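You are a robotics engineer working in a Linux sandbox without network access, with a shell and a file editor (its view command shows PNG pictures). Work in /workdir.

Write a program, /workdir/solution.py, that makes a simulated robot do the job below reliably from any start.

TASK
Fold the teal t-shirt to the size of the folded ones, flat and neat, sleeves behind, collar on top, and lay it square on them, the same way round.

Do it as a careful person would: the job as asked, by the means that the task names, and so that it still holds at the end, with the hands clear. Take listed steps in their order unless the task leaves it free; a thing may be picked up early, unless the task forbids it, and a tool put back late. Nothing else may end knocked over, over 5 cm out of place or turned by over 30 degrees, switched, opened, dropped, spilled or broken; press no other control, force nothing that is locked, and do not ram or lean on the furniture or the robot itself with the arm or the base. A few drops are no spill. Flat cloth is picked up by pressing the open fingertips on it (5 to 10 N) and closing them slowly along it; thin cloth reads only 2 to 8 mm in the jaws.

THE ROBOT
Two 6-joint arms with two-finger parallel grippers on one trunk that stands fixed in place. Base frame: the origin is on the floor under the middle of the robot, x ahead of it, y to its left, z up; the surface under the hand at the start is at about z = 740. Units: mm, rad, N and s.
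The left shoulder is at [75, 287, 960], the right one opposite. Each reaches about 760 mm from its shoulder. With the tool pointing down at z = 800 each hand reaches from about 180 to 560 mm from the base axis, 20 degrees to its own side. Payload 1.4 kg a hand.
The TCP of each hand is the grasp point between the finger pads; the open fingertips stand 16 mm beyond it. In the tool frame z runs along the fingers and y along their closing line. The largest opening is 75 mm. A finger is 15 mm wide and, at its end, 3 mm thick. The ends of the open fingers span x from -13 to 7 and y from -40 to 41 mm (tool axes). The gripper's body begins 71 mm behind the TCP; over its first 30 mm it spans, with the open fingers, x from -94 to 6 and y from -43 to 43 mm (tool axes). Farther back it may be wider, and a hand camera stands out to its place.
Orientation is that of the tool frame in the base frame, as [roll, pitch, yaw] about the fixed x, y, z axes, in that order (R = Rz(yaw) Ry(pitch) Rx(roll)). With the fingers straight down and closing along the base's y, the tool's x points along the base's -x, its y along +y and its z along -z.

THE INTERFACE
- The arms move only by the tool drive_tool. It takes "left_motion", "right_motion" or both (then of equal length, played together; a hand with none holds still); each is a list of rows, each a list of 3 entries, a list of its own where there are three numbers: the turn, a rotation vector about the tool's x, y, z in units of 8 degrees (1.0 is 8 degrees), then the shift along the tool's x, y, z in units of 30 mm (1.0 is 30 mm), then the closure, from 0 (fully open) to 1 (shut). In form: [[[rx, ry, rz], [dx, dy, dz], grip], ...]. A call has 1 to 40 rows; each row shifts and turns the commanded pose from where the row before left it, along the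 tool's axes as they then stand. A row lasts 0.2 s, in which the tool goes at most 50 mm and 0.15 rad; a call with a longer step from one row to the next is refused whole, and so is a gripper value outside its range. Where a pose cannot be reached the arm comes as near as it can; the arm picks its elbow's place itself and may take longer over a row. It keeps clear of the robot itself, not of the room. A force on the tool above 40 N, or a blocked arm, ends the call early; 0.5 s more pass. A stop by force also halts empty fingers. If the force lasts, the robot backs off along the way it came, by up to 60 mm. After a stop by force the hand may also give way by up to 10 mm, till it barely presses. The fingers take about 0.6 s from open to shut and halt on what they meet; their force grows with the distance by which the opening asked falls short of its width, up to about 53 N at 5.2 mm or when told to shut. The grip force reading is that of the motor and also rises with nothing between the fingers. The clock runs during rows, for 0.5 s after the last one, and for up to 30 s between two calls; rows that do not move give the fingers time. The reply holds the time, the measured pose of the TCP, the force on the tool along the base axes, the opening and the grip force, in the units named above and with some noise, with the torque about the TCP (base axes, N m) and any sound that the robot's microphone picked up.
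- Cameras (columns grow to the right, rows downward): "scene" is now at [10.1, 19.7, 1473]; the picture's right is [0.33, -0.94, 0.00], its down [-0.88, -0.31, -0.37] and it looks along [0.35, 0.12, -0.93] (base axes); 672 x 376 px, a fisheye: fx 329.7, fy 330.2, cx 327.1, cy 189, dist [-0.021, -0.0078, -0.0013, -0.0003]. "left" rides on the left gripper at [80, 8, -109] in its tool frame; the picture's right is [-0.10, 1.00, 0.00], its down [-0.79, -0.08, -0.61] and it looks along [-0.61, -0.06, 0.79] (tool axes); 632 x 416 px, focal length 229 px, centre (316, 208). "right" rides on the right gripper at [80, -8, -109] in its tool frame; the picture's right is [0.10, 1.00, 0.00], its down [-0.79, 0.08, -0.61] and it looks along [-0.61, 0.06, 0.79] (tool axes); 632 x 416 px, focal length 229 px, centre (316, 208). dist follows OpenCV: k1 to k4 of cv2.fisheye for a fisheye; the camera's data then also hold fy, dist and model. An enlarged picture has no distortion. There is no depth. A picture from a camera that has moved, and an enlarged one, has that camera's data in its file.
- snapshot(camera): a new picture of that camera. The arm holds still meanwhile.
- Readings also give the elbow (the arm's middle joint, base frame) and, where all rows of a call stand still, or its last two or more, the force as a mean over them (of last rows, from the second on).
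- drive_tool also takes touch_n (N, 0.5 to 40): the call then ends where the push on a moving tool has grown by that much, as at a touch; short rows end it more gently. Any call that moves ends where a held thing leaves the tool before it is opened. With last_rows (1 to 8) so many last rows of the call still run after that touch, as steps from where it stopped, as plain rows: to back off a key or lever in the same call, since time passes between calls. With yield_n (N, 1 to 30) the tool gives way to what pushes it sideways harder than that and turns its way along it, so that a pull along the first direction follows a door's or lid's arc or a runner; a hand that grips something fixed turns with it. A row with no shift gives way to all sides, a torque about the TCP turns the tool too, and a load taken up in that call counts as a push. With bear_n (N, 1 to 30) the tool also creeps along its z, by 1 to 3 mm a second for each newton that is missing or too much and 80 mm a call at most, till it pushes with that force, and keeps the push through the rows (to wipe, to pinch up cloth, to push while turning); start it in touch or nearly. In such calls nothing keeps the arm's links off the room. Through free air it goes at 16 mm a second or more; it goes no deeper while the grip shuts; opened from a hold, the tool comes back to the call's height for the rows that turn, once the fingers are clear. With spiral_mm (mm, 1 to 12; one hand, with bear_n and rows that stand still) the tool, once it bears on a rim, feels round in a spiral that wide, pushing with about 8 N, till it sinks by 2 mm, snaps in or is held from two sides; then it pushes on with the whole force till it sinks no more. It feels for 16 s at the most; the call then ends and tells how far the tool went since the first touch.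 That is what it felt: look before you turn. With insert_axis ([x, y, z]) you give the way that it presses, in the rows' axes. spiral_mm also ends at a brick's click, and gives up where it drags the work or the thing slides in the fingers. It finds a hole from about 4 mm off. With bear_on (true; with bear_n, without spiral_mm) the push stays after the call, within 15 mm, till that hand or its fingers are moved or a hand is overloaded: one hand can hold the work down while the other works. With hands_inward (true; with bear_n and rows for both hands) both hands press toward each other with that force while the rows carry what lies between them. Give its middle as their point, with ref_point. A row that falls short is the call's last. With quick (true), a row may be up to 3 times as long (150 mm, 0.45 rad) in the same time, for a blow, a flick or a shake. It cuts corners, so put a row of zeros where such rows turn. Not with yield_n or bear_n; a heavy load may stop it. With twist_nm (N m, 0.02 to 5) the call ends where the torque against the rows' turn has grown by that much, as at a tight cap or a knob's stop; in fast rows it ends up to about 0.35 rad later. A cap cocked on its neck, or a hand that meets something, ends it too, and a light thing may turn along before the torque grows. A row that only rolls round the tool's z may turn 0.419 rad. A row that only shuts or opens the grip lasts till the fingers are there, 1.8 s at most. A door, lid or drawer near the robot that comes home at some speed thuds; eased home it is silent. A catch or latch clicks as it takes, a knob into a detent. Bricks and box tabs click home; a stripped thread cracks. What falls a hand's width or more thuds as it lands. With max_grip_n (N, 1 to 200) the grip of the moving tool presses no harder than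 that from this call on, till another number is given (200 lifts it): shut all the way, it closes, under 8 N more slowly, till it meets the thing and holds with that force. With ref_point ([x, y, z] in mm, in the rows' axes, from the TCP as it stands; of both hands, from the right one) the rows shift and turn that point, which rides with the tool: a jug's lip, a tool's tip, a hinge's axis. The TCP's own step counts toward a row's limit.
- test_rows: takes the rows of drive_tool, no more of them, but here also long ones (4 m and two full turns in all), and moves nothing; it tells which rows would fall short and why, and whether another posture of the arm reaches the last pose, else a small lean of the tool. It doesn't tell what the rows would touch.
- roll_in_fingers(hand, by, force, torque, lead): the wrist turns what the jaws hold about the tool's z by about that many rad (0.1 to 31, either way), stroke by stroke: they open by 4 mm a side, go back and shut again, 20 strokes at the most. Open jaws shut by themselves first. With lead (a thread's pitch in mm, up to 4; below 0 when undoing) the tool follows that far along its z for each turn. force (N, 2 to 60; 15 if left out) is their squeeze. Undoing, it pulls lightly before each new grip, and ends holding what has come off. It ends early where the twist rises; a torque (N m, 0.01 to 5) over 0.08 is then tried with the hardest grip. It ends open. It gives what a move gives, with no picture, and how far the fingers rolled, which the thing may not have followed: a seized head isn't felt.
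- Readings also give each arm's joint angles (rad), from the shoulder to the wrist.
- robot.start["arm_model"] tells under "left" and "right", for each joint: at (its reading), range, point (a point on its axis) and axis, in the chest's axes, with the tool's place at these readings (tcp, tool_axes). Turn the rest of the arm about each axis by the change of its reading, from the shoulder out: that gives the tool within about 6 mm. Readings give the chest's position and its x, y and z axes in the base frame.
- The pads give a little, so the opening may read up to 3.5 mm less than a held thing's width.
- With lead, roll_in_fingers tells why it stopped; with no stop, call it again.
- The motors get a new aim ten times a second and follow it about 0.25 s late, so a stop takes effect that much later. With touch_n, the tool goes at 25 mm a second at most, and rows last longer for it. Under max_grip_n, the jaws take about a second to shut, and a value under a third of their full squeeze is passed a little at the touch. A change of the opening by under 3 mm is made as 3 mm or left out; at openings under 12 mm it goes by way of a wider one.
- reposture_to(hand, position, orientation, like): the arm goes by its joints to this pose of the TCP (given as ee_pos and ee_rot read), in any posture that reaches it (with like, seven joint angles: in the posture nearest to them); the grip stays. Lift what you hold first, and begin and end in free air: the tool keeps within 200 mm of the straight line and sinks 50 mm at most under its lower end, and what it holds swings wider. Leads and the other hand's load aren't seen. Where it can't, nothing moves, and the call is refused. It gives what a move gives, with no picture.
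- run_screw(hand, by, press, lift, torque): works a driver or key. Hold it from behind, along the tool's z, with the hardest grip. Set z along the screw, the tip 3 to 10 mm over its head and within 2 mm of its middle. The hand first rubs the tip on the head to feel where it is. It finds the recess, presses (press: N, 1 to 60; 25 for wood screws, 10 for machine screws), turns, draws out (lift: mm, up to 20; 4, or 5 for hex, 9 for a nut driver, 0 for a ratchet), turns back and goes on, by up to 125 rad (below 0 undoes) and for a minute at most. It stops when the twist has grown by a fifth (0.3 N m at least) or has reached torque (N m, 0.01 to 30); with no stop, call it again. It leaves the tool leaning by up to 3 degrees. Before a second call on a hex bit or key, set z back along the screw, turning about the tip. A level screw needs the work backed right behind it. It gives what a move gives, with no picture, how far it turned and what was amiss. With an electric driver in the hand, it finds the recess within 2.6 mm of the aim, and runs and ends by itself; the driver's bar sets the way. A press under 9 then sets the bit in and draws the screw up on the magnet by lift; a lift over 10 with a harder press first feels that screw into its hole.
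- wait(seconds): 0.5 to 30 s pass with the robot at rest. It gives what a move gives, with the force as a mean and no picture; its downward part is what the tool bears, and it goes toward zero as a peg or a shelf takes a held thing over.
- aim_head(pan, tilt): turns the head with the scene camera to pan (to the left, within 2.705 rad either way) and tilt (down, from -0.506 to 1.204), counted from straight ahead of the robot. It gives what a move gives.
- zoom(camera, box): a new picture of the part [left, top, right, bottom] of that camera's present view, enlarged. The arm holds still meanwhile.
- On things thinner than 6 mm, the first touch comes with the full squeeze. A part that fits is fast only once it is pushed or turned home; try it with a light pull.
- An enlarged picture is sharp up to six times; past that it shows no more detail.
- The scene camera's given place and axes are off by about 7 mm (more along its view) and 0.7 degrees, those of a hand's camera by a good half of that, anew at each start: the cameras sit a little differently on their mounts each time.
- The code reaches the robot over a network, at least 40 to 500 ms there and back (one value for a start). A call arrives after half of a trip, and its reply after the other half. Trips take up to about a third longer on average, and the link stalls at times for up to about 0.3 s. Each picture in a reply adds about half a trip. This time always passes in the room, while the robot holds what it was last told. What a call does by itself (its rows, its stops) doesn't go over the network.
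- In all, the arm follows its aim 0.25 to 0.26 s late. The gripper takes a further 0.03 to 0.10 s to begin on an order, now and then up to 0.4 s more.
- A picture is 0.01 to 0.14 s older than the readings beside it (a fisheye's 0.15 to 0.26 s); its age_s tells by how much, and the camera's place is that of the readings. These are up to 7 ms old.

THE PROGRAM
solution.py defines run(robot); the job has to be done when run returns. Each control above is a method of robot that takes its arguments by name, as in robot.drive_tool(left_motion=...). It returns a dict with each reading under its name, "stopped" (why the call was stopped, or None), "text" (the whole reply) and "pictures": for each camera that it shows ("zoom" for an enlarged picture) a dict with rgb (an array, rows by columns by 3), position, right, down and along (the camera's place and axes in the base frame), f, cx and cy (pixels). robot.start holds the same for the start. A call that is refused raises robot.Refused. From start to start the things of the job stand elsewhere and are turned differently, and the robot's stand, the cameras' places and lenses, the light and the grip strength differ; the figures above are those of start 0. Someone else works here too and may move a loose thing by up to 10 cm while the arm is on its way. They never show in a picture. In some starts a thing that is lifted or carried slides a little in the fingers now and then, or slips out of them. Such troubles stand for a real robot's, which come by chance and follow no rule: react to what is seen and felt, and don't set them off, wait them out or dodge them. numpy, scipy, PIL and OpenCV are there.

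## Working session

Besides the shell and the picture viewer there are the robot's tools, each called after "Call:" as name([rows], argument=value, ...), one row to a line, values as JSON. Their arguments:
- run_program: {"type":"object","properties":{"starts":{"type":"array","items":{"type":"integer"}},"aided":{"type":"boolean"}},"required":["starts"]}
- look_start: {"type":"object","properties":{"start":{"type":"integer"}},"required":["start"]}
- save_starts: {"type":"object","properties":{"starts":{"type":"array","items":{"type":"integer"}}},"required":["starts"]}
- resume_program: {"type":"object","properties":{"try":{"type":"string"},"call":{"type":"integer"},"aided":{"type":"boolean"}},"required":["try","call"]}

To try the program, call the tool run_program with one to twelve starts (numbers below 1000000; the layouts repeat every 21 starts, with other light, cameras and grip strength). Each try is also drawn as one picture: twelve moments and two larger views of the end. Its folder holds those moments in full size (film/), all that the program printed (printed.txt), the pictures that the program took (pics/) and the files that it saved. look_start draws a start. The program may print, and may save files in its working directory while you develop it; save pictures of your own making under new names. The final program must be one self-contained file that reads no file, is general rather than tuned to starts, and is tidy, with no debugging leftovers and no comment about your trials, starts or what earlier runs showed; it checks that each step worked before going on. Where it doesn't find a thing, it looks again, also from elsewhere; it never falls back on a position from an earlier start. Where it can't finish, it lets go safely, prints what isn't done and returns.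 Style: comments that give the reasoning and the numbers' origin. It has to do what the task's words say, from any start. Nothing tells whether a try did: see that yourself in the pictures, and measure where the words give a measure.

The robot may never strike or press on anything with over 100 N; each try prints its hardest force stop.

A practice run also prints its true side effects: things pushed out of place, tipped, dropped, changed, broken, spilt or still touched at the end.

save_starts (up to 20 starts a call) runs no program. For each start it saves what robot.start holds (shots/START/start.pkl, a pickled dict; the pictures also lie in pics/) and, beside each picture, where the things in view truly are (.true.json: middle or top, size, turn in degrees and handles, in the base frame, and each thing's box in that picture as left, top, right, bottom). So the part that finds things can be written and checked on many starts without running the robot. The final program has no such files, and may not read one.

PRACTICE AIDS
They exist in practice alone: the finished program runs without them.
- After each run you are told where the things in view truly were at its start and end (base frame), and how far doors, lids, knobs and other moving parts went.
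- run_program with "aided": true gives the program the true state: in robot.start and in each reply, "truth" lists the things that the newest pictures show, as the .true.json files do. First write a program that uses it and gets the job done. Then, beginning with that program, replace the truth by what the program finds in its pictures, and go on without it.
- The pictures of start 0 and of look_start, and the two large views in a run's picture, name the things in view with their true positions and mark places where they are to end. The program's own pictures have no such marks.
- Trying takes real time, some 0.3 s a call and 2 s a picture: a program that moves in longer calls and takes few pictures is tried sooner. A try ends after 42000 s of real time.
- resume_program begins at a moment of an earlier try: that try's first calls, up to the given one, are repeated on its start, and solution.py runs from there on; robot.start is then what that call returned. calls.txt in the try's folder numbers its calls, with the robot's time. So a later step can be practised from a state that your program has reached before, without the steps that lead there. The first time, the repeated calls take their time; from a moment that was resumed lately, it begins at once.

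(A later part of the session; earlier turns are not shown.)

```bash
cd /workdir && cat -n dev/final.py | sed -n 420,800p
```

```text
   420	        rim = found[0]
   421	        self.points, self.clear = map_points(rim), clear[rim[:, 1], rim[:, 0]]
   422	        mask = cv2.fillPoly(np.zeros_like(mask), [rim], 1)
   423	        outside, inside = (cv2.distanceTransform(m, cv2.DIST_L2, 5) for m in (1 - mask, mask))
   424	        self.field = ndimage.gaussian_filter(outside - inside, 1.5)
   425	        spots = map_points(yellow_spots(top_view(camera, self.heights[1])))
   426	        self.sun = spots[self.distance(spots) < -40][:1]  # empty while the back is up
   427	
   428	    def distance(self, points):
   429	        """From the edge; negative inside."""
   430	        where = [points[:, 0] - MAP_X[0], points[:, 1] - MAP_Y[0]]
   431	        return ndimage.map_coordinates(self.field, where, order=1, mode='nearest')
   432	
   433	    def across(self, frame, u):
   434	        """v of the right and of the left edge at u."""
   435	        uv = frame.local(self.points)
   436	        row = uv[abs(uv[:, 0] - u) < 8, 1]
   437	        if not len(row):
   438	            raise Again("the shirt doesn't lie as this step needs it")
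   439	        return np.array([row.min(), row.max()])
   440	
   441	
   442	def find_pile(camera):
   443	    """The frame and the (length, width) of the white shirt on top of the pile, or None."""
   444	    view = cv2.GaussianBlur(top_view(camera, PILE_TOP - 9), (5, 5), 0).astype(np.float32) + 1
   445	    red, blueness = view[..., 0], view[..., 2] / view[..., 0]
   446	    table = red > .75 * np.percentile(red[red > 5], 90)
   447	    white = (blueness > 1.11 * np.median(blueness[table])) & (red > .55 * np.median(red[table]))
   448	    best, best_fill = None, .8  # the robot's white arms don't fill a rectangle of that size
   449	    for rim in rims(morph(morph(white, cv2.MORPH_CLOSE, 5), cv2.MORPH_OPEN, 15), 15000):
   450	        frame = box_frame(map_points(rim))
   451	        size = np.ptp(frame.local(map_points(rim)), axis=0)
   452	        fill = cv2.contourArea(rim) / size.prod()
   453	        if 150 < size.min() and size.max() < 290 and fill > best_fill:
   454	            # The white patch lacks the rounded, shaded rim (6 mm) and is 1.5 degrees askew.
   455	            best, best_fill = (Frame(frame.origin, frame.angle - 1.5), size + 12), fill
   456	    return best
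   457	
   458	
   459	def register(camera, tip, outline, bias):
   460	    """A hand's bias: what lays the shirt's edge, as its camera sees it, onto the outline.
   461	
   462	    Gives None if the two don't match.
   463	    """
   464	    mask, clear = teal_mask(camera['rgb'])
   465	    # Seen from low down, the sun's rays may touch the edge. Their border isn't the shirt's.
   466	    clear &= morph(morph(yellow_mask(camera['rgb']), cv2.MORPH_OPEN, 2), cv2.MORPH_DILATE, 13) == 0
   467	    edge = np.vstack([np.zeros((0, 2), int), *rims(mask, 200)])
   468	    in_picture = (edge > 2).all(1) & (edge < np.array(mask.shape[::-1]) - 3).all(1)
   469	    rays = sightlines(camera, edge[in_picture & clear[edge[:, 1], edge[:, 0]]][::3])
   470	
   471	    def cast(x, rays, z):
   472	        turn = rotmat(x[3:])
   473	        eye, rays = tip + turn @ (camera['position'] - tip) + x[:3], rays @ turn.T
   474	        reach = (z - eye[2]) / np.minimum(rays[:, 2], -.05)
   475	        return eye + rays * reach[:, None], reach, -rays[:, 2]
   476	
   477	    x = np.concatenate([bias[0], rotvec(bias[1])])
   478	    ground, reach, steep = cast(x, rays, outline.heights[0])
   479	    use = (ground[:, 0] > PLATE_X + 38) & (steep > .15)  # the map ends behind the plate
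   480	    if use.sum() < 30:
   481	        return None
   482	    # A pixel covers more of the table the farther off it is and the flatter it is seen.
   483	    blur = (reach / camera['f'] + np.ptp(outline.heights) / 8) / np.maximum(steep, .1)
   484	    rays, sigma = rays[use], .7 + blur[use]
   485	
   486	    def gaps(x):
   487	        return np.minimum(*(outline.distance(cast(x, rays, z)[0]) for z in outline.heights)) / sigma
   488	
   489	    # A strip's long, straight edges say little about u. The sun does.
   490	    suns = sightlines(camera, yellow_spots(camera['rgb']))
   491	    if len(outline.sun):
   492	        off = cast(x, suns, outline.heights[1])[0][:, :2] - outline.sun
   493	        suns = suns[np.linalg.norm(off, axis=1) < 60]
   494	    suns = suns[:len(outline.sun)]
   495	
   496	    def residuals(x, weights):
   497	        sun = (cast(x, suns, outline.heights[1])[0][:, :2] - outline.sun[:len(suns)]) / [1.5, 7]
   498	        return np.concatenate([gaps(x) * weights, sun.ravel(), (x - [0, 0, 3, 0, 0, 0]) / spread])
   499	
   500	    spread = np.array([15, 15, 5, .05, .05, .05])  # how far the readings are off, mm and rad
   501	    share = np.sqrt(40 / max(len(rays), 120))      # neighbouring pixels err alike
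   502	    for scale in (30, 10, 3, 1.5, 1):              # stray points count less and less
   503	        x = least_squares(residuals, x, args=(share / np.hypot(1, gaps(x) / scale),),
   504	                          x_scale=spread, jac='3-point', max_nfev=15).x
   505	    if np.median(abs(gaps(x))) > 1.2 or np.hypot(*x[:2]) > 50:
   506	        return None
   507	    return x[:3], rotmat(x[3:])
   508	
   509	
   510	def flat_frame(outline, side, half_width):
   511	    """The frame at the middle of the hem, found from the side seam on the left (1) or right (-1)."""
   512	    p = outline.points
   513	    corner = p[np.argmax(p @ [-1, side])]
   514	    d = p - corner
   515	    seam = p[(15 < d[:, 0]) & (d[:, 0] < 200) & (abs(d[:, 1]) < 70)]  # up to below the sleeve
   516	    if len(seam) < 100:
   517	        raise Again("the shirt's side seam isn't found")
   518	    dx, dy, x, y = cv2.fitLine(seam.astype(np.float32), cv2.DIST_HUBER, 0, .01, .01).ravel()
   519	    frame = Frame((x, y), np.degrees(np.arctan(dy / dx)))
   520	    return Frame(frame.at(frame.local(corner)[0], -side * half_width), frame.angle)
   521	
   522	
   523	def strip_frame(outline):
   524	    """The frame at the middle of the strip's collar end, along its middle line."""
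   525	    frame = box_frame(outline.points)
   526	    for _ in range(2):
   527	        u = frame.local(outline.points)[:, 0]
   528	        us = np.linspace(u.min() + 30, u.max() - 60, 12)
   529	        slope, v = siegelslopes([outline.across(frame, u).mean() for u in us], us)
   530	        frame = Frame(frame.at(0, v), frame.angle + np.degrees(slope))
   531	    return Frame(frame.at(frame.local(outline.points)[:, 0].max(), 0), frame.angle)
   532	
   533	
   534	def packet_middle(outline, pile, length, width):
   535	    """(u, v) of the folded shirt on the pile, while the hands hide its near end and left edge.
   536	
   537	    A box with round corners is fitted to what shows of the collar end. The shoulders lie 13 mm
   538	    short of the collar's points.
   539	    """
   540	    uv = pile.local(outline.points[outline.clear])
   541	    top = uv[:, 0].max()
   542	    uv = uv[uv[:, 0] > top - .55 * length][::2]  # nearer, the cloth rises to the hands
   543	    shoulders, radius = length / 2 - 13, 20
   544	
   545	    def gaps(x):
   546	        u, v = (uv - x[:2]).T
   547	        out = np.array([u - shoulders, abs(v) - x[2]]) + radius
   548	        gap = np.hypot(*np.maximum(out, 0)) + np.minimum(out.max(0), 0) - radius
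   549	        return np.append(gap, np.full(12, (x[2] - width / 2) / 2))
   550	
   551	    x = [top - length / 2, uv[:, 1].min() + width / 2, width / 2]
   552	    least = [-np.inf, -np.inf, width / 2 - 4]  # an arm over the edge must not pass for the edge
   553	    for scale in (12, 5):
   554	        x = least_squares(gaps, x, loss='cauchy', f_scale=scale, bounds=(least, np.inf)).x
   555	    return x[:2]
   556	
   557	
   558	# ---------------------------------------------------------------------------------- the job
   559	
   560	HEAD_POSES = ((0., 1.1), (-.3, 1.1), (.3, 1.))  # pan and tilt; the first shows the whole table
   561	FLARE = 18.  # the strip comes to lie this much wider at the shoulders once it has hung
   562	# At the waist the jaws close along the strip. Their pitch keeps the two grippers apart; the left
   563	# one needs more, since both cameras stand out to the left.
   564	WAIST_PITCH = {'left': 34, 'right': -15}
   565	SPREAD = 10.  # each hand aims this much farther out than it came down, to keep the fold taut
   566	SPLAY = 20.
   567	LOOSE_ROLL = (1, 1, .1)  # a hanging shirt doesn't mind how far the hands point ahead
   568	LEVEL = (5, 1, 30)       # both fingertips have to touch
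   569	
   570	
   571	class Job:
   572	    def __init__(self, robot):
   573	        self.arms = Arms(robot)
   574	        self.scene = self.shirt = None          # the head camera's picture; the shirt's outline
   575	        self.pile = self.pile_size = None
   576	        self.home = None                        # the frame at the pile's far edge, before it is moved
   577	        self.plate_x = None                     # the plate's edge on the map
   578	        self.hem_x = None                       # the nearest that the hem may lie to the robot
   579	        self.half_width = self.strip_width = None
   580	        self.on_pile = False
   581	        self.wary = True                        # whether to begin anew if the shirt seems moved
   582	
   583	    # ------------------------------------------------------------------------------ looking
   584	
   585	    def look(self, z, thickness, xs=(190, 780), ys=(-360, 440)):
   586	        """Finds the shirt's outline in an enlarged picture of that part of the table."""
   587	        corners = project(self.scene, [(x, y, z) for x in xs for y in ys])
   588	        last = np.array(self.scene['rgb'].shape[1::-1]) - 1
   589	        box = [int(k) for k in (*np.maximum(corners.min(0), 0), *np.minimum(corners.max(0), last))]
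   590	        camera = self.arms.call('zoom', camera='scene', box=box)['pictures']['zoom']
   591	        self.shirt = Outline(camera, z, thickness)
   592	        return self.shirt
   593	
   594	    def look_on_pile(self):
   595	        x, y, _ = self.pile.origin
   596	        return self.look(PACKET, 2, (x - 190, x + 190), (y - 190, y + 190))
   597	
   598	    def see_pile(self):
   599	        """Finds the pile; if it isn't seen, with the head turned elsewhere."""
   600	        for pose in (None, *HEAD_POSES[1:], HEAD_POSES[0]):
   601	            if pose:
   602	                self.arms.call('aim_head', pan=pose[0], tilt=pose[1])
   603	            self.scene = self.arms.call('snapshot', camera='scene')['pictures']['scene']
   604	            found = find_pile(self.scene)
   605	            if found:
   606	                self.pile, self.pile_size = found
   607	                return
   608	        raise Trouble("the pile of folded shirts isn't found")
   609	
   610	    def survey(self):
   611	        """Finds the pile and the shirt, and how near the shirt may lie."""
   612	        self.arms.park()
   613	        for pan, tilt in HEAD_POSES:
   614	            self.arms.call('aim_head', pan=pan, tilt=tilt)
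   615	            self.see_pile()
   616	            try:
   617	                shirt = self.look(CLOTH - 1, 2)
   618	                break
   619	            except Again:
   620	                continue
   621	        else:
   622	            raise Trouble("the teal shirt isn't found")
   623	        frame = flat_frame(shirt, 1, 0)
   624	        self.half_width = np.mean([np.ptp(shirt.across(frame, u)) for u in (50, 100, 150)]) / 2 - 1
   625	        length = np.ptp(frame.local(shirt.points)[:, 0])
   626	        below_sleeves = np.ptp(shirt.across(frame, .4 * length)) < 2.2 * self.half_width
   627	        at_sleeves = np.ptp(shirt.across(frame, .75 * length)) > 2.5 * self.half_width
   628	        if len(shirt.sun) or not (below_sleeves and at_sleeves):
   629	            raise Trouble("the shirt doesn't lie flat on its front with the hem toward the robot")
   630	        # The dark plate's edge tells how far the map is off in x. From 41 mm beyond it the hem is
   631	        # in view and within a hand's reach; lying farther off, the shoulders would be out of reach.
   632	        near = abs(MAP_X - PLATE_X) < 16
   633	        view = top_view(self.scene, PLATE_Z)[near][:, abs(MAP_Y) < 200].max(2)
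   634	        edge = MAP_X[near][np.argmax(np.diff(np.median(view, axis=1)))] + .5
   635	        self.plate_x = PLATE_X + 1.1 * (edge - PLATE_X)
   636	        self.hem_x = self.plate_x + 41
   637	
   638	    def sight(self, h):
   639	        """Ties a hand that hovers over the shirt to the map."""
   640	        arms = self.arms
   641	        camera = arms.call('snapshot', camera=h)['pictures'][h]
   642	        bias = register(camera, arms.reading(h)[0], self.shirt, arms.bias[h])
   643	        if bias:
   644	            arms.bias[h] = bias
   645	        elif self.wary:
   646	            raise Again("the shirt isn't where it was seen")
   647	
   648	    # ------------------------------------------------------------------------------ handling
   649	
   650	    def slide(self, h, point, z, yaw, shift, turn, force):
   651	        """Presses the open fingertips on a thing and slides it; it follows about 10 mm late."""
   652	        arms = self.arms
   653	        shift = shift * (1 + 10 / max(np.linalg.norm(shift), 10))
   654	        arms.travel({h: (np.array([*point[:2], z + 45]), (yaw, 0, 0), 75)})
   655	        if z == CLOTH:  # a finger beside the cloth, or a tilted hand, would leave it behind
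   656	            self.sight(h)
   657	        arms.must(arms.plan({h: [(np.array([*point[:2], z + 12]), (yaw, 0, 0), 75)]}, LEVEL), step=20)
   658	        arms.stay({h: [75] * 6}, bear_n=force)
   659	        start = arms.planned(h)[0]
   660	        way = [(start + shift * t, (yaw + turn * t, 0, 0), 75)
   661	               for t in fractions(1 + max(np.linalg.norm(shift) / 9, abs(turn) / 2))]
   662	        arms.drive(arms.plan({h: way}, LEVEL), bear_n=force)
   663	        tip, axes = arms.planned(h)
   664	        arms.drive({h: [(tip + 45 * UP, axes, 75)]}, step=20)
   665	        arms.park([h])
   666	
   667	    def pinch(self, spots, z, opening, force, good, least):
   668	        """Pinches up the cloth. spots: hand -> (point, angles, direction farther onto the cloth).
   669	
   670	        A pinch that reads under good is tried again, 5 mm farther in and a little harder; at the
   671	        last try least will do. Gives where the fingers came down.
   672	        """
   673	        arms = self.arms
   674	        todo, landed = list(spots), {}
   675	        for h in todo:
   676	            arms.forget_tilt(h)
   677	        for attempt, enough in enumerate((good, (good + least) / 2, least)):
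   678	            tips = {h: np.array([*spots[h][0][:2], z]) + 5 * attempt * spots[h][2] for h in todo}
   679	            over = {h: tips[h] + 55 * UP for h in todo}
   680	            arms.travel({h: (over[h], arms.feasible(h, over[h], spots[h][1], (5, 1, 3)), opening)
   681	                         for h in todo})
   682	            low = {}
   683	            for h in todo:
   684	                if not attempt:  # after a try the cloth no longer matches its outline
   685	                    self.sight(h)
   686	                # The last 14 mm are crept along the fingers, which may lean.
   687	                axes = attitude(*arms.feasible(h, tips[h] + 14 * UP, spots[h][1], LEVEL))
   688	                low[h] = [(tips[h] + 14 * UP - 8 * axes[:, 2] * [1, 1, 0], axes, opening)]
   689	            arms.must(low, step=20)
   690	            arms.settle(low, LEVEL, mask=(1, 1, 0))
   691	            arms.stay({h: [opening] * 6 for h in todo}, bear_n=force + attempt)
   692	            landed.update({h: arms.actual(h)[0] for h in todo})
   693	            # At 3.3 mm a row the cloth buckles up between the fingertips and doesn't slip.
   694	            steps = {h: [*np.arange(opening - 3.3, 0, -3.3), 0, 0, 0] for h in todo}
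   695	            for _ in range(4):
   696	                if arms.stay(steps, bear_n=force + attempt):
   697	                    break
   698	                # A stop takes the push off the cloth: build it up again before the jaws go on.
   699	                steps = {h: [arms.width(h) * (arms.width(h) > 9)] * 5
   700	                         + [*np.arange(arms.width(h) - 4, 9, -4), 0, 0] for h in todo}
   701	            for h in todo:
   702	                arms.touched(h, z)
   703	            todo = [h for h in todo if not enough <= arms.width(h) < 14]
   704	            if not todo:
   705	                return landed
   706	            arms.must({h: [(arms.planned(h)[0] + UP * rise, arms.planned(h)[1], w)
   707	                           for rise, w in ((8, 0), (16, opening), (30, opening))] for h in todo})
   708	        raise Again('the fingers get no hold of the cloth')
   709	
   710	    def nudge(self, moves):
   711	        """Slowly shifts the hands, with the cloth that they hold, from where they truly are."""
   712	        arms = self.arms
   713	        aims, ends = ({h: [(pose(h)[0] + move, pose(h)[1], 0)] for h, move in moves.items()}
   714	                      for pose in (arms.planned, arms.actual))
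   715	        if arms.drive(aims, step=6):
   716	            arms.settle(ends, tolerance=3, tries=1)
   717	
   718	    def check_hold(self):
   719	        if not all(map(self.arms.holds, HANDS)):
   720	            raise Again('the cloth has slipped out of the fingers')
   721	
   722	    def let_go(self, trail=np.zeros(3)):
   723	        """Lowers what is held, drawing it out along trail so that it lies flat, and clears off."""
   724	        arms = self.arms
   725	        floor = PILE_TOP + 35 if self.on_pile else CLOTH + 15
   726	        ways = {}
   727	        for h in filter(arms.holds, HANDS):
   728	            tip, axes = arms.actual(h)
   729	            drop = max(tip[2] - floor, 0)
   730	            ways[h] = [(tip + (trail - UP) * drop * t, angles(axes), 0) for t in fractions(6)]
   731	        if ways:
   732	            arms.drive(arms.plan(ways), step=20)
   733	        arms.stay({h: [30, 30] for h in HANDS})
   734	        for h in HANDS:  # one by one, so that a hand that can't move doesn't hold up the other
   735	            tip, axes = arms.planned(h)
   736	            way = [(tip + t * np.array([0, 25 * SIDE[h], 50]), angles(axes), 30) for t in fractions(3)]
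   737	            arms.drive(arms.plan({h: way}))
   738	        arms.park()
   739	
   740	    # ------------------------------------------------------------------------------ the long folds
   741	
   742	    def crease(self, h):
   743	        """How far from the middle line the first crease is to lie, at that hand's end.
   744	
   745	        It rolls outward by 20 mm as it is pinched, let go and hung. At the hem it is 13 mm farther
   746	        in: wide sides don't swing open, and the lower half stays hidden under the upper.
   747	        """
   748	        return self.pile_size[1] / 2 - {'left': 28, 'right': 15}[h]
   749	
   750	    def place_shirt(self):
   751	        """Draws the flat shirt to where both hands reach its right edge."""
   752	        for _ in range(3):
   753	            shirt = self.look(CLOTH - 1, 2)
   754	            frame = flat_frame(shirt, 1, self.half_width)
   755	            x, y, _ = frame.origin
   756	            # The table's near edge may show between the hem and the plate: the colour changes there.
   757	            rows = MAP_X < shirt.points[:, 0].min() - 8
   758	            colour = np.median(shirt.view[rows][:, abs(MAP_Y - y) < 150].astype(float), axis=1) + 1
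   759	            other = np.flatnonzero(abs(colour / colour[-1] - 1).max(1) > .15)
   760	            self.hem_x = max(self.hem_x, MAP_X[other.max(initial=0)] + 12)
   761	            if x < self.hem_x + 25 and y > -25:
   762	                return
   763	            shift = np.array([min(self.hem_x - x, 0), max(15 - y, 0), 0])
   764	            # Cloth can only be pulled, so the fingers press near the edge that leads.
   765	            lead = frame.local(frame.origin + shift) / np.linalg.norm(shift)
   766	            point = frame.at(238 + 180 * lead[0], (self.half_width - 55) * lead[1])
   767	            self.slide('left', point, CLOTH, 0, shift, 0, force=7)
   768	        self.look(CLOTH - 1, 2)
   769	
   770	    def hold_right_edge(self, frame, near, far, plies):
   771	        """Pinches the right edge near the hem with the left hand and farther up with the right.
   772	
   773	        The jaws close across the edge; near and far are (u, distance from the middle line) of
   774	        their middles. Gives the same for where they came down.
   775	        """
   776	        def pinch(h, u, v):
   777	            # A degree of roll for each ply sets the outer finger on the table, so that it doesn't
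   778	            # ride over the edge.
   779	            spot = (frame.at(u, -v), (frame.angle, 0, plies), frame.v)
   780	            landed = self.pinch({h: spot}, TABLE + 2 + plies, opening=40, force=8, good=2., least=1.5)
   781	            return frame.local(landed[h]) * [1, -1]
   782	
   783	        arms = self.arms
   784	        held = {'left': pinch('left', *near)}
   785	        # The left hand leans over toward its own side, out of the right arm's way.
   786	        tip, axes = arms.planned('left')
   787	        lean = (frame.angle + 5, 5, -38) - angles(axes)
   788	        arms.must(arms.plan({'left': [(tip + 14 * UP * t, angles(axes) + lean * t, 0)
   789	                                      for t in fractions(4)]}))
   790	        held['right'] = pinch('right', *far)
   791	        return held
   792	
   793	    def swing(self, frame, arc):
   794	        """Drags the held edge to arc(hand, 0) and carries it to arc(hand, 1)."""
   795	        arms = self.arms
   796	        wish = {'left': np.array([frame.angle + 5, 5, -38]), 'right': np.array([frame.angle, 0, 10])}
   797	        n = int(max(np.linalg.norm(arc('right', 0) - arms.planned('right')[0]) / 14, 6))
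   798	        drag = {}
   799	        for h in HANDS:
   800	            tip, axes = arms.planned(h)
```

```bash
cd /workdir && cat -n dev/final.py | sed -n 800,1200p; cat dev/hooks.py; cat dev/sub.py
```

```text
   800	            tip, axes = arms.planned(h)
   801	            drag[h] = [(tip + (arc(h, 0) - tip) * [t, t, min(1, 3 * t)],
   802	                        angles(axes) + (wish[h] - angles(axes)) * min(1, n * t / 6), 0)
   803	                       for t in fractions(n)]
   804	        drag = arms.plan(drag)
   805	        over = arms.plan({h: [(arc(h, t), wish[h], 0) for t in fractions(20)] for h in HANDS})
   806	        arms.must(drag)
   807	        arms.settle(drag, tolerance=6, tries=1)
   808	        self.check_hold()
   809	        arms.must(over)
   810	        if not all(map(arms.holds, HANDS)):
   811	            arms.must({h: over[h][::-1] for h in HANDS})  # the other hand takes the fold back
   812	            self.check_hold()
   813	        arms.settle(over, tries=1)
   814	
   815	    def drop_edge(self, frame, sweep):
   816	        """Opens the fingers. They sink and sweep on to the left, which draws the pinched edge flat."""
   817	        arms, away = self.arms, {}
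   818	        for h in HANDS:
   819	            tip, axes = arms.planned(h)
   820	            moves = [(sweep * frame.v - 12 * UP) * t for t in (0, *np.linspace(.1, 1, 7))]
   821	            moves += [sweep * frame.v + 45 * UP * t for t in (.5, 1)]
   822	            away[h] = [(tip + move, angles(axes), 30) for move in moves]
   823	        away = arms.plan(away)
   824	        for part in (slice(1), slice(1, 8), slice(8, None)):
   825	            arms.drive({h: away[h][part] for h in HANDS})
   826	        arms.park()
   827	
   828	    def fold_side(self):
   829	        """Folds the right side in, by its hem and its sleeve."""
   830	        self.place_shirt()
   831	        frame = flat_frame(self.shirt, -1, self.half_width)
   832	        uv = frame.local(self.shirt.points)
   833	        sleeve = uv[uv[:, 1] < uv[:, 1].min() + 3].mean(0)
   834	        # With the jaws' middle 8 mm in, the outer finger comes down on the table and scoops up
   835	        # both plies. The sleeve ends in a point, so there it is more.
   836	        held = self.hold_right_edge(frame, (38, self.half_width - 8),
   837	                                    (sleeve[0] - 8, -sleeve[1] - 15), plies=2)
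   838	        # Shutting draws the cloth in to the inner finger, 18 mm. The bend takes up 17 mm.
   839	        start = {h: held[h][1] - 18 for h in HANDS}
   840	        radius = {h: max(start[h] - self.crease(h) - 17, 8) for h in HANDS}
   841	        # A first pull to the right takes the slack out and keeps the right hand's goal in reach.
   842	        goal = Frame((frame.origin[0], min(frame.origin[1] - 20, 20)), frame.angle)
   843	
   844	        def arc(h, t):
   845	            t = .1 + .9 * t
   846	            return goal.at(held[h][0], radius[h] * (1 - np.cos(np.pi * t)) - start[h],
   847	                           CLOTH + 18 + 17 * t + (.85 * radius[h] + 2) * np.sin(np.pi * t))
   848	
   849	        self.swing(goal, arc)
   850	        self.drop_edge(goal, sweep=70)
   851	
   852	    def roll_over(self):
   853	        """Carries the crease over to the left, so that both sides come to lie under the front."""
   854	        shirt = self.look(CLOTH + 1, 6)
   855	        frame = flat_frame(shirt, 1, self.half_width)
   856	        length = frame.local(shirt.points)[:, 0].max()
   857	        us = {'left': 45, 'right': length - 72}  # clear of the hem's and the shoulder's corner
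   858	        creases = {h: -shirt.across(frame, us[h])[0] for h in HANDS}
   859	        if any(abs(creases[h] - self.crease(h)) > 35 for h in HANDS):
   860	            raise Trouble("the first side isn't folded in straight")
   861	        held = self.hold_right_edge(frame, *((us[h], creases[h] - 8) for h in HANDS), plies=4)
   862	        # The strip is to lie between the two hands. It tapers to the hem, which turns it 3 degrees.
   863	        goal = Frame((self.hem_x, -12), -3)
   864	
   865	        def arc(h, t):
   866	            # The shirt is first dragged 154 mm to the right, which is as far as the roll brings it
   867	            # back. Every 2 mm that the hands stop short of the crease's place take 1 mm off the
   868	            # strip's width. They run the last quarter low: the first side, which hangs from them,
   869	            # then trails on the cloth and is drawn under flat instead of bunching up.
   870	            crease = held[h][1] + 8
   871	            short = {'left': 24, 'right': -16}[h] + 1.2 * np.clip(creases[h] - self.crease(h), -8, 15)
   872	            v = np.interp(t, (0, 1), (-154 - crease, crease - short))
   873	            z = np.interp(t, (0, .1, .25, .4, .55, .75, .85, 1), (65, 92, 112, 117, 100, 54, 43, 47))
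   874	            return goal.at(held[h][0], v, CLOTH + z)
   875	
   876	        self.swing(goal, arc)
   877	        # The held edge drops 28 mm farther out. A strip that is too narrow would hang in pleats, so
   878	        # it is rolled on. Most of what it lacks is at the hem.
   879	        shirt = self.look(CLOTH + 3, 10)
   880	        width = np.median([np.ptp(shirt.across(goal, u)) for u in range(130, 230, 20)]) + 28
   881	        lack = np.clip(self.pile_size[1] - FLARE - width, 0, 20)
   882	        if lack > 2:
   883	            self.nudge({'left': 2.3 * lack * goal.v, 'right': .6 * lack * goal.v})
   884	        self.drop_edge(goal, sweep=50)
   885	
   886	    def see_strip(self):
   887	        """The strip's frame, after a check of its width and that the front is up."""
   888	        shirt = self.look(CLOTH + 3, 10)
   889	        frame = strip_frame(shirt)
   890	        # A sleeve's tip may peep out; it drops back in once the strip hangs.
   891	        self.strip_width = np.median([np.ptp(shirt.across(frame, -u)) for u in range(50, 240, 30)])
   892	        if not len(shirt.sun) or abs(self.strip_width + FLARE - self.pile_size[1]) > 40:
   893	            raise Trouble("the shirt isn't rolled over into a strip of the pile's width")
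   894	        return frame
   895	
   896	    # ------------------------------------------------------------------------------ onto the pile
   897	
   898	    def slide_pile(self, goal):
   899	        """Slides the bare pile by its top to the frame that goal(pile) gives."""
   900	        for _ in range(3):
   901	            pile = self.pile
   902	            to = goal(pile)
   903	            shift = to.origin - pile.origin
   904	            if abs(shift[0]) < 12 and abs(shift[1]) < 15:
   905	                return
   906	            # It turns only while it slides, by about a degree in 5 mm, and a little short.
   907	            most = np.linalg.norm(shift) / 5
   908	            turn = np.clip(to.angle - pile.angle, -most, most)
   909	            shift = goal(Frame(pile.origin, pile.angle + turn)).origin - pile.origin
   910	            point = pile.origin + [max(0, 300 - pile.origin[0]), 0, 0]  # clear of the plate
   911	            self.slide('right', point, PILE_TOP, pile.angle, shift, 1.15 * turn, force=9)
   912	            self.see_pile()
   913	
   914	    def fetch_pile(self):
   915	        """Brings the pile within the left hand's reach, beside the strip."""
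   916	        self.see_pile()
   917	        self.see_strip()
   918	        length, width = self.pile_size
   919	        # The plate may hide the near end, so the pile's place is noted by the far one.
   920	        self.home = self.home or Frame(self.pile.at(length / 2, 0), self.pile.angle)
   921	        beside_strip = self.shirt.points[:, 1].min() - width / 2 - 18
   922	
   923	        def goal(pile):
   924	            # The left hand has to pass the plate at the near end, and to reach 715 mm from its
   925	            # base at most at the far one. Right of y = -330 its wrist meets the robot's body.
   926	            x, y, _ = pile.origin
   927	            to = Frame((max(x, self.hem_x + 140), y), pile.angle)
   928	            hand = to.at(140, 65) - BASE['left']
   929	            reached = max(y - hand[1] - np.sqrt(max(715 ** 2 - hand[0] ** 2, 0)), -330, y)
   930	            return Frame((to.origin[0], min(reached, beside_strip)), np.clip(pile.angle, -4, 6))
   931	
   932	        self.slide_pile(goal)
   933	
   934	    def lay(self):
   935	        """Lifts the strip by its waist and lays it on the pile, folded in two."""
   936	        arms = self.arms
   937	        self.see_pile()
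   938	        pile, strip = self.pile, self.see_strip()
   939	        # The bend takes 4 mm of the upper half, and the collar's points may stand 5 mm proud.
   940	        upper = self.pile_size[0] + 9
   941	        edges = self.shirt.across(strip, -upper)
   942	        # Some 30 mm in, the fingers take the turned-in sides along: four plies, over 5 mm.
   943	        # Wide jaws gather enough cloth for the fold to hang from.
   944	        inset = {'left': edges[1] - 27, 'right': edges[0] + 29}
   945	        spots = {h: (strip.at(-upper, inset[h]), (strip.angle - 90, WAIST_PITCH[h], 0),
   946	                     -SIDE[h] * strip.v) for h in HANDS}
   947	        landed = self.pinch(spots, CLOTH + 3, opening=68, force=10, good=5., least=2.7)
   948	        left, right = (arms.actual(h)[0] for h in HANDS)
   949	        middle, shut = (left + right) / 2, np.linalg.norm(left - right) / 2
   950	        taut = np.linalg.norm(landed['left'] - landed['right']) / 2 + SPREAD
   951	        # Stretched out to the right, the arms bring the shirt down about 4 mm too far that way.
   952	        aside = strip.local((landed['left'] + landed['right']) / 2)[1] - edges.mean() + 4
   953	
   954	        def both(steps):
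   955	            """Paths from (middle, direction, half the gap, further outward pitch, roll)."""
   956	            return arms.plan({h: [(Frame(point, angle).at(0, SIDE[h] * gap, point[2]),
   957	                                   (angle - 90, WAIST_PITCH[h] + SIDE[h] * splay, roll), 0)
   958	                                  for point, angle, gap, splay, roll in steps] for h in HANDS},
   959	                             LOOSE_ROLL)
   960	
   961	        # Pitching 20 degrees further out, the fingers hold up the cloth beside them, so that the
   962	        # sides hang straight. The jaws have gathered half their opening from each half.
   963	        hang = upper - 34 + 15
   964	        high = np.array([*middle[:2], PILE_TOP + hang + 30])
   965	        lift = both([(middle + (high - middle) * t, strip.angle, np.interp(t, (0, .3), (shut, taut)),
   966	                      np.interp(t, (.15, .6), (0, SPLAY)), 30 * t) for t in fractions(17)])
   967	        arms.track({h: lift[h][:3] for h in HANDS}, LOOSE_ROLL)  # 50 mm up, it can still be put back
   968	        self.check_hold()
   969	        arms.track({h: lift[h][3:] for h in HANDS}, LOOSE_ROLL, parts=2)
   970	        self.check_hold()
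   971	
   972	        def laying(t):
   973	            # The ends are set down at the far edge and bend away from the robot. The hands then
   974	            # sink as they come back, and end high enough not to drag the pile along. Rather too
   975	            # far out than too near, since cloth can be pulled into line but not pushed.
   976	            knots = (0, .14, .27, .52, .78, 1)
   977	            u = np.interp(t, knots, (30, 24, 4, -56, -122, -178)) + self.pile_size[0] / 2
   978	            z = np.interp(t, knots, (hang + 30, hang - 38, hang - 59, hang - 101, 74, 40))
   979	            return pile.at(u, aside, PILE_TOP + z)
   980	
   981	        n = 4 + int(np.linalg.norm(laying(0) - high) / 14)
   982	        carry = both([(high + (laying(0) - high) * t, strip.angle + (pile.angle - strip.angle) * t,
   983	                       taut, SPLAY, 30) for t in fractions(n)])
   984	        arms.track(carry, LOOSE_ROLL, parts=1 + n // 8)
   985	        arms.settle(carry, LOOSE_ROLL, tolerance=4)  # with one hand lower, it would come down askew
   986	        self.check_hold()
   987	        self.on_pile = True
   988	        down = both([(laying(t), pile.angle, taut, SPLAY, np.interp(t, (.3, .9), (30, 10)))
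   989	                     for t in fractions(24)])
   990	        arms.track(down, LOOSE_ROLL, parts=4)
   991	        self.align()
   992	        self.release()
   993	
   994	    def align(self):
   995	        """Pulls the folded shirt into line with the pile."""
   996	        arms, pile = self.arms, self.pile
   997	        u, v = packet_middle(self.look_on_pile(), pile, self.pile_size[0] + 5, self.strip_width + FLARE)
   998	        # The fold settles 3 mm outward when let go. The shirt trails like a cart: its far half
   999	        # follows a move aside by less than half, so going all the way would only set it askew.
  1000	        self.nudge({h: -np.clip(u + 3, 0, 35) * pile.u - .4 * np.clip(v, -30, 30) * pile.v for h in HANDS})
  1001	
  1002	    def release(self):
  1003	        """Sets the fold down and draws the opened fingers out of it, sideways and up."""
  1004	        arms, pile = self.arms, self.pile
  1005	        arms.drive({h: [(arms.planned(h)[0] - 6 * (UP + pile.u), arms.planned(h)[1], opening)
  1006	                        for opening in (0, 10, 20, 28)] for h in HANDS})
  1007	        away = {}
  1008	        for h in HANDS:
  1009	            tip, axes = arms.planned(h)
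  1010	            moves = [(SIDE[h] * 40 * pile.v + 30 * UP) * t for t in fractions(4)]
  1011	            away[h] = [(tip + move, angles(axes), 28) for move in (*moves, moves[-1] + 50 * UP)]
  1012	        arms.drive(arms.plan(away, LOOSE_ROLL))
  1013	        arms.park()
  1014	
  1015	    # ------------------------------------------------------------------------------ the pile's return
  1016	
  1017	    def push_pile(self, from_left, shift, turn):
  1018	        """Pushes the pile on its left side or its far end, down at the table, under the shirt.
  1019	
  1020	        The two spread fingertips keep it from turning.
  1021	        """
  1022	        arms, pile, h = self.arms, self.pile, 'right'
  1023	        distance = np.linalg.norm(shift)
  1024	        way = shift / distance
  1025	        length, width = self.pile_size
  1026	
  1027	        def pose(s):
  1028	            # The fingers lean, so that the gripper stays off the shirt. The lowest of the pile
  1029	            # stands out by up to 9 mm.
  1030	            frame = Frame(pile.origin + way * s, pile.angle + turn * np.clip(s / distance, 0, 1))
  1031	            if from_left:
  1032	                back, wish, opening = (width / 2 + 9) / (way @ frame.v), (frame.angle + 90, -10, 0), 75
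  1033	            else:
  1034	                back, wish, opening = (length / 2 + 7) / (way @ frame.u), (frame.angle, -20, 0), 60
  1035	            return frame.origin + way * back + TABLE * UP, wish, opening
  1036	
  1037	        arms.forget_tilt(h)
  1038	        start, wish, opening = pose(-45)  # beyond what the hand's reading may be off
  1039	        arms.travel({h: (start + 90 * UP, wish, opening)})
  1040	        low = arms.plan({h: [(start + 18 * UP, wish, opening)]}, (10, 1, 3))
  1041	        arms.must(low, step=20)
  1042	        arms.settle(low, (10, 1, 3), tolerance=5, tries=1, mask=(1, 1, 0))
  1043	        arms.stay({h: [opening] * 10}, bear_n=4)
  1044	        arms.touched(h, TABLE)
  1045	        # Besides what it lags already, the hand trails its aim by about 15 mm as it pushes.
  1046	        lead = arms.planned(h)[0] - arms.actual(h)[0]
  1047	        stroke = [pose(-45 + (distance + 60) * t) for t in fractions(7 + distance // 9)]
  1048	        stroke = [(tip + lead, *rest) for tip, *rest in stroke]
  1049	        arms.drive(arms.plan({h: stroke}, (10, 1, 3)), bear_n=3)
  1050	        back = arms.planned(h)[0] - 35 * way
  1051	        arms.must(arms.plan({h: [(back + z * UP, *pose(distance)[1:]) for z in (12, 90)]}), step=25)
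  1052	        arms.park([h])
  1053	
  1054	    def return_pile(self):
  1055	        """Puts the pile back; tells whether it is within 40 mm of its place (50 are allowed)."""
  1056	        if self.home is None:
  1057	            return True
  1058	        home = Frame(self.home.at(-self.pile_size[0] / 2, 0), self.home.angle)
  1059	        if not self.on_pile:
  1060	            self.see_pile()
  1061	            self.slide_pile(lambda pile: home)
  1062	        # The shirt may stand out at the near end and must not touch the robot. So a pile that lay
  1063	        # close to the plate is left up to 25 mm farther out.
  1064	        clear = self.plate_x + self.pile_size[0] / 2 + 35
  1065	        goal = home.origin + [np.clip(clear - home.origin[0], 0, 25), 0, 0]
  1066	        for _ in range(4 * self.on_pile):
  1067	            pile = self.pile
  1068	            u, v = pile.local(goal)
  1069	            if np.linalg.norm(pile.origin - home.origin) < 30 or min(u, v) > -14:
  1070	                break
  1071	            # A push may go 12 degrees off square and turn the pile by a degree in 15 mm.
  1072	            from_left, far = v < u, -min(u, v)
  1073	            u, v = np.clip([u, v], [-far, -.22 * far][::-1 if from_left else 1], .22 * far)
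  1074	            shift = pile.at(u, v) - pile.origin
  1075	            turn = np.clip(home.angle - pile.angle, -far / 15, far / 15)
  1076	            # The shirt hides the pile now, so the shirt tells how far the pile has gone.
  1077	            before = box_frame(self.look_on_pile().points)
  1078	            self.push_pile(from_left, shift, turn)
  1079	            self.pile = Frame(pile.origin + shift, pile.angle + turn)
  1080	            after = box_frame(self.look_on_pile().points)
  1081	            self.pile = Frame(after.at(*before.local(pile.origin)),
  1082	                              pile.angle + after.angle - before.angle)
  1083	        return np.linalg.norm(self.pile.origin - home.origin) < 40
  1084	
  1085	    # ------------------------------------------------------------------------------ the whole
  1086	
  1087	    def faults(self):
  1088	        """What the head camera shows to be amiss with the shirt on the pile."""
  1089	        shirt = self.look_on_pile()
  1090	        uv = self.pile.local(shirt.points)
  1091	        edges = np.array([-uv.min(0), uv.max(0)]) - self.pile_size / 2
  1092	        oversize = edges.sum(0)
  1093	        print(f'Folded to {np.ptp(uv, axis=0).round()} mm on a pile of {self.pile_size.round()} mm;'
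  1094	              f' near, right, far and left edge stand out by {edges.ravel().round()} mm.')
  1095	        found = {"the shirt's front isn't on top": not len(shirt.sun),
  1096	                 "the shirt isn't within 25 mm of the pile's size": abs(oversize).max() > 25,
  1097	                 "the shirt isn't within 25 mm of the pile's edges": abs(edges).max() > 25}
  1098	        return [fault for fault, there in found.items() if there]
  1099	
  1100	    def attempt(self, step, trail):
  1101	        """Does a step, up to three times. Each step looks afresh at how things lie."""
  1102	        for tries_left in (2, 1, 0):
  1103	            self.wary = tries_left > 0
  1104	            try:
  1105	                return step()
  1106	            except Again as why:
  1107	                if self.on_pile or not tries_left:
  1108	                    raise
  1109	                print(f'Beginning a step anew: {why}.')
  1110	                self.let_go(np.array(trail))
  1111	
  1112	
  1113	def run(robot):
  1114	    job = Job(robot)
  1115	    to_right, to_robot = (0, -1, 0), (-.5, 0, 0)
  1116	    steps = [('find the shirt and the pile', job.survey, to_right),
  1117	             ('fold in the first side', job.fold_side, to_right),
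  1118	             ('fold under the second side', job.roll_over, to_right),
  1119	             ('bring the pile within reach', job.fetch_pile, to_right),
  1120	             ('fold the shirt in half onto the pile', job.lay, to_robot)]
  1121	    undone = []
  1122	    for k, (_, step, trail) in enumerate(steps):
  1123	        try:
  1124	            job.attempt(step, trail)
  1125	        except Trouble as why:
  1126	            undone.append(f"{', '.join(name for name, _, _ in steps[k:])} ({why})")
  1127	            break
  1128	    try:
  1129	        if undone:
  1130	            job.let_go()
  1131	        else:
  1132	            undone += job.faults()
  1133	        if not job.attempt(job.return_pile, to_right):
  1134	            undone.append("the pile isn't back in its place")
  1135	    except Trouble as why:
  1136	        undone.append(f'tidying up ({why})')
  1137	    print('Not done: ' + '; '.join(undone) + '.' if undone else 'Done.')


# ---- development hooks
import builtins, inspect, os, time
np.set_printoptions(precision=1, suppress=True, linewidth=170)
START = int(os.getcwd().rsplit('start', 1)[1]) if 'start' in os.getcwd() and os.getcwd()[-1].isdigit() else 0
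def log(*a):
    with open('log.txt', 'a') as f: builtins.print(*a, file=f)
def print(*a):
    log(*a); builtins.print(*a)
def caller(skip=('call', 'drive', 'must', 'stay', 'look', 'look_on_pile', 'hook', 'track', 'travel', 'caller', 'show')):
    f = inspect.currentframe()
    while f.f_code.co_name in skip or f.f_code.co_name[0] == '<': f = f.f_back
    return f.f_code.co_name
def show(a, tag, hs=HANDS):
    f = lambda v: ','.join(f'{x:.0f}' for x in v)
    o = f"[{a.n} t={a.state['clock']:.0f}] {tag}"
    for h in hs:
        T, R = a.actual(h); P, S = a.planned(h)
        o += f" | {h[0]} {f(T)} a{f(angles(R))} e{f(T-P)} F{f(a.state[h+'_contact_force'])} w{a.width(h)}"
    log(o)
def wrap(owner, name, after):
    old = owner[name] if isinstance(owner, dict) else getattr(owner, name)
    def hook(*a, **k):
        r = old(*a, **k); after(r, *a, **k); return r
    owner.__setitem__(name, hook) if isinstance(owner, dict) else setattr(owner, name, hook)
def on_call(r, a, name, **k):
    a.n = getattr(a, 'n', 0) + 1
    if name == 'zoom': log('PIC', caller(('call', 'look', 'look_on_pile', 'hook', 'caller', 'on_call')))
    if name == 'drive_tool':
        std = ('clock', 'left_', 'right_', 'chest', 'head pan', 'left joints allow', 'right joints allow', 'hardest', 'stops so')
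        for l in r['text'].split('\n'):
            if not l.startswith(std): log('    !', l[:220])
def on_drive(r, a, paths, *_, **k):
    show(a, caller(('drive', 'must', 'stay', 'hook', 'track', 'caller', 'on_drive')) + ('*' if 'bear_n' in k else ''), list(paths))
def on_touch(r, a, h, z): show(a, 'PINCH', [h])
def on_reg(r, *a): log('   reg', *((r[0], np.degrees(rotvec(r[1]))) if r else ['FAILED']))
def on_pile(r, j): log('  pile', j.pile.origin, round(j.pile.angle, 1), j.pile_size)
def on_flat(r, o, side, hw): log('  frame', side, r.origin, round(r.angle, 1), round(hw, 1), 'v', *[o.across(r, u).round() for u in (45, 200, 380)])
def on_strip(r, j): log('  strip', r.origin, round(r.angle, 1), 'v', *[j.shirt.across(r, -u).round() for u in (400, 320, 240, 120, 60)], 'sun', r.local(j.shirt.sun))
def on_packet(r, o, pile, *a): log('  HELD', r)
def on_push(r, j, *a): log('  pushed', *a, 'from', j.pile.origin)
def on_return(r, j): log('  returned', r, j.pile.origin, round(j.pile.angle), 'home', j.home and j.home.at(-j.pile_size[0] / 2, 0))
wrap(Arms, 'call', on_call); wrap(Arms, 'drive', on_drive); wrap(Arms, 'touched', on_touch)
wrap(globals(), 'register', on_reg); wrap(globals(), 'flat_frame', on_flat); wrap(globals(), 'packet_middle', on_packet)
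wrap(Job, 'see_pile', on_pile); wrap(Job, 'see_strip', on_strip); wrap(Job, 'push_pile', on_push); wrap(Job, 'return_pile', on_return)
def on_hold(r, j):
    a = j.arms
    if caller(('hook', 'caller', 'on_hold')) != 'lay' or a.actual('left')[0][2] < 950: return
    mid = (a.actual('left')[0] + a.actual('right')[0]) / 2
    uv = project(j.scene, [mid + (x, y, z) for x in (-70, 70) for y in (-150, 150) for z in (10, -250)])
    a.call('zoom', camera='scene', box=[int(k) for k in (*np.maximum(uv.min(0), 0), *np.minimum(uv.max(0), [671, 375]))])
wrap(Job, 'check_hold', on_hold)
def on_nudge(r, j, m): log('  NUDGE', *m.values())
wrap(Job, 'nudge', on_nudge)
def sub(old,new,f='/workdir/dev/final.py'):
    s=open(f).read(); assert s.count(old)==1,(s.count(old),old[:60]); open(f,'w').write(s.replace(old,new))
def between(a,b,new,f='/workdir/dev/final.py'):
    s=open(f).read(); assert s.count(a)==1,a; i=s.index(a); k=s.index(b,i); open(f,'w').write(s[:i]+new+s[k:])
```

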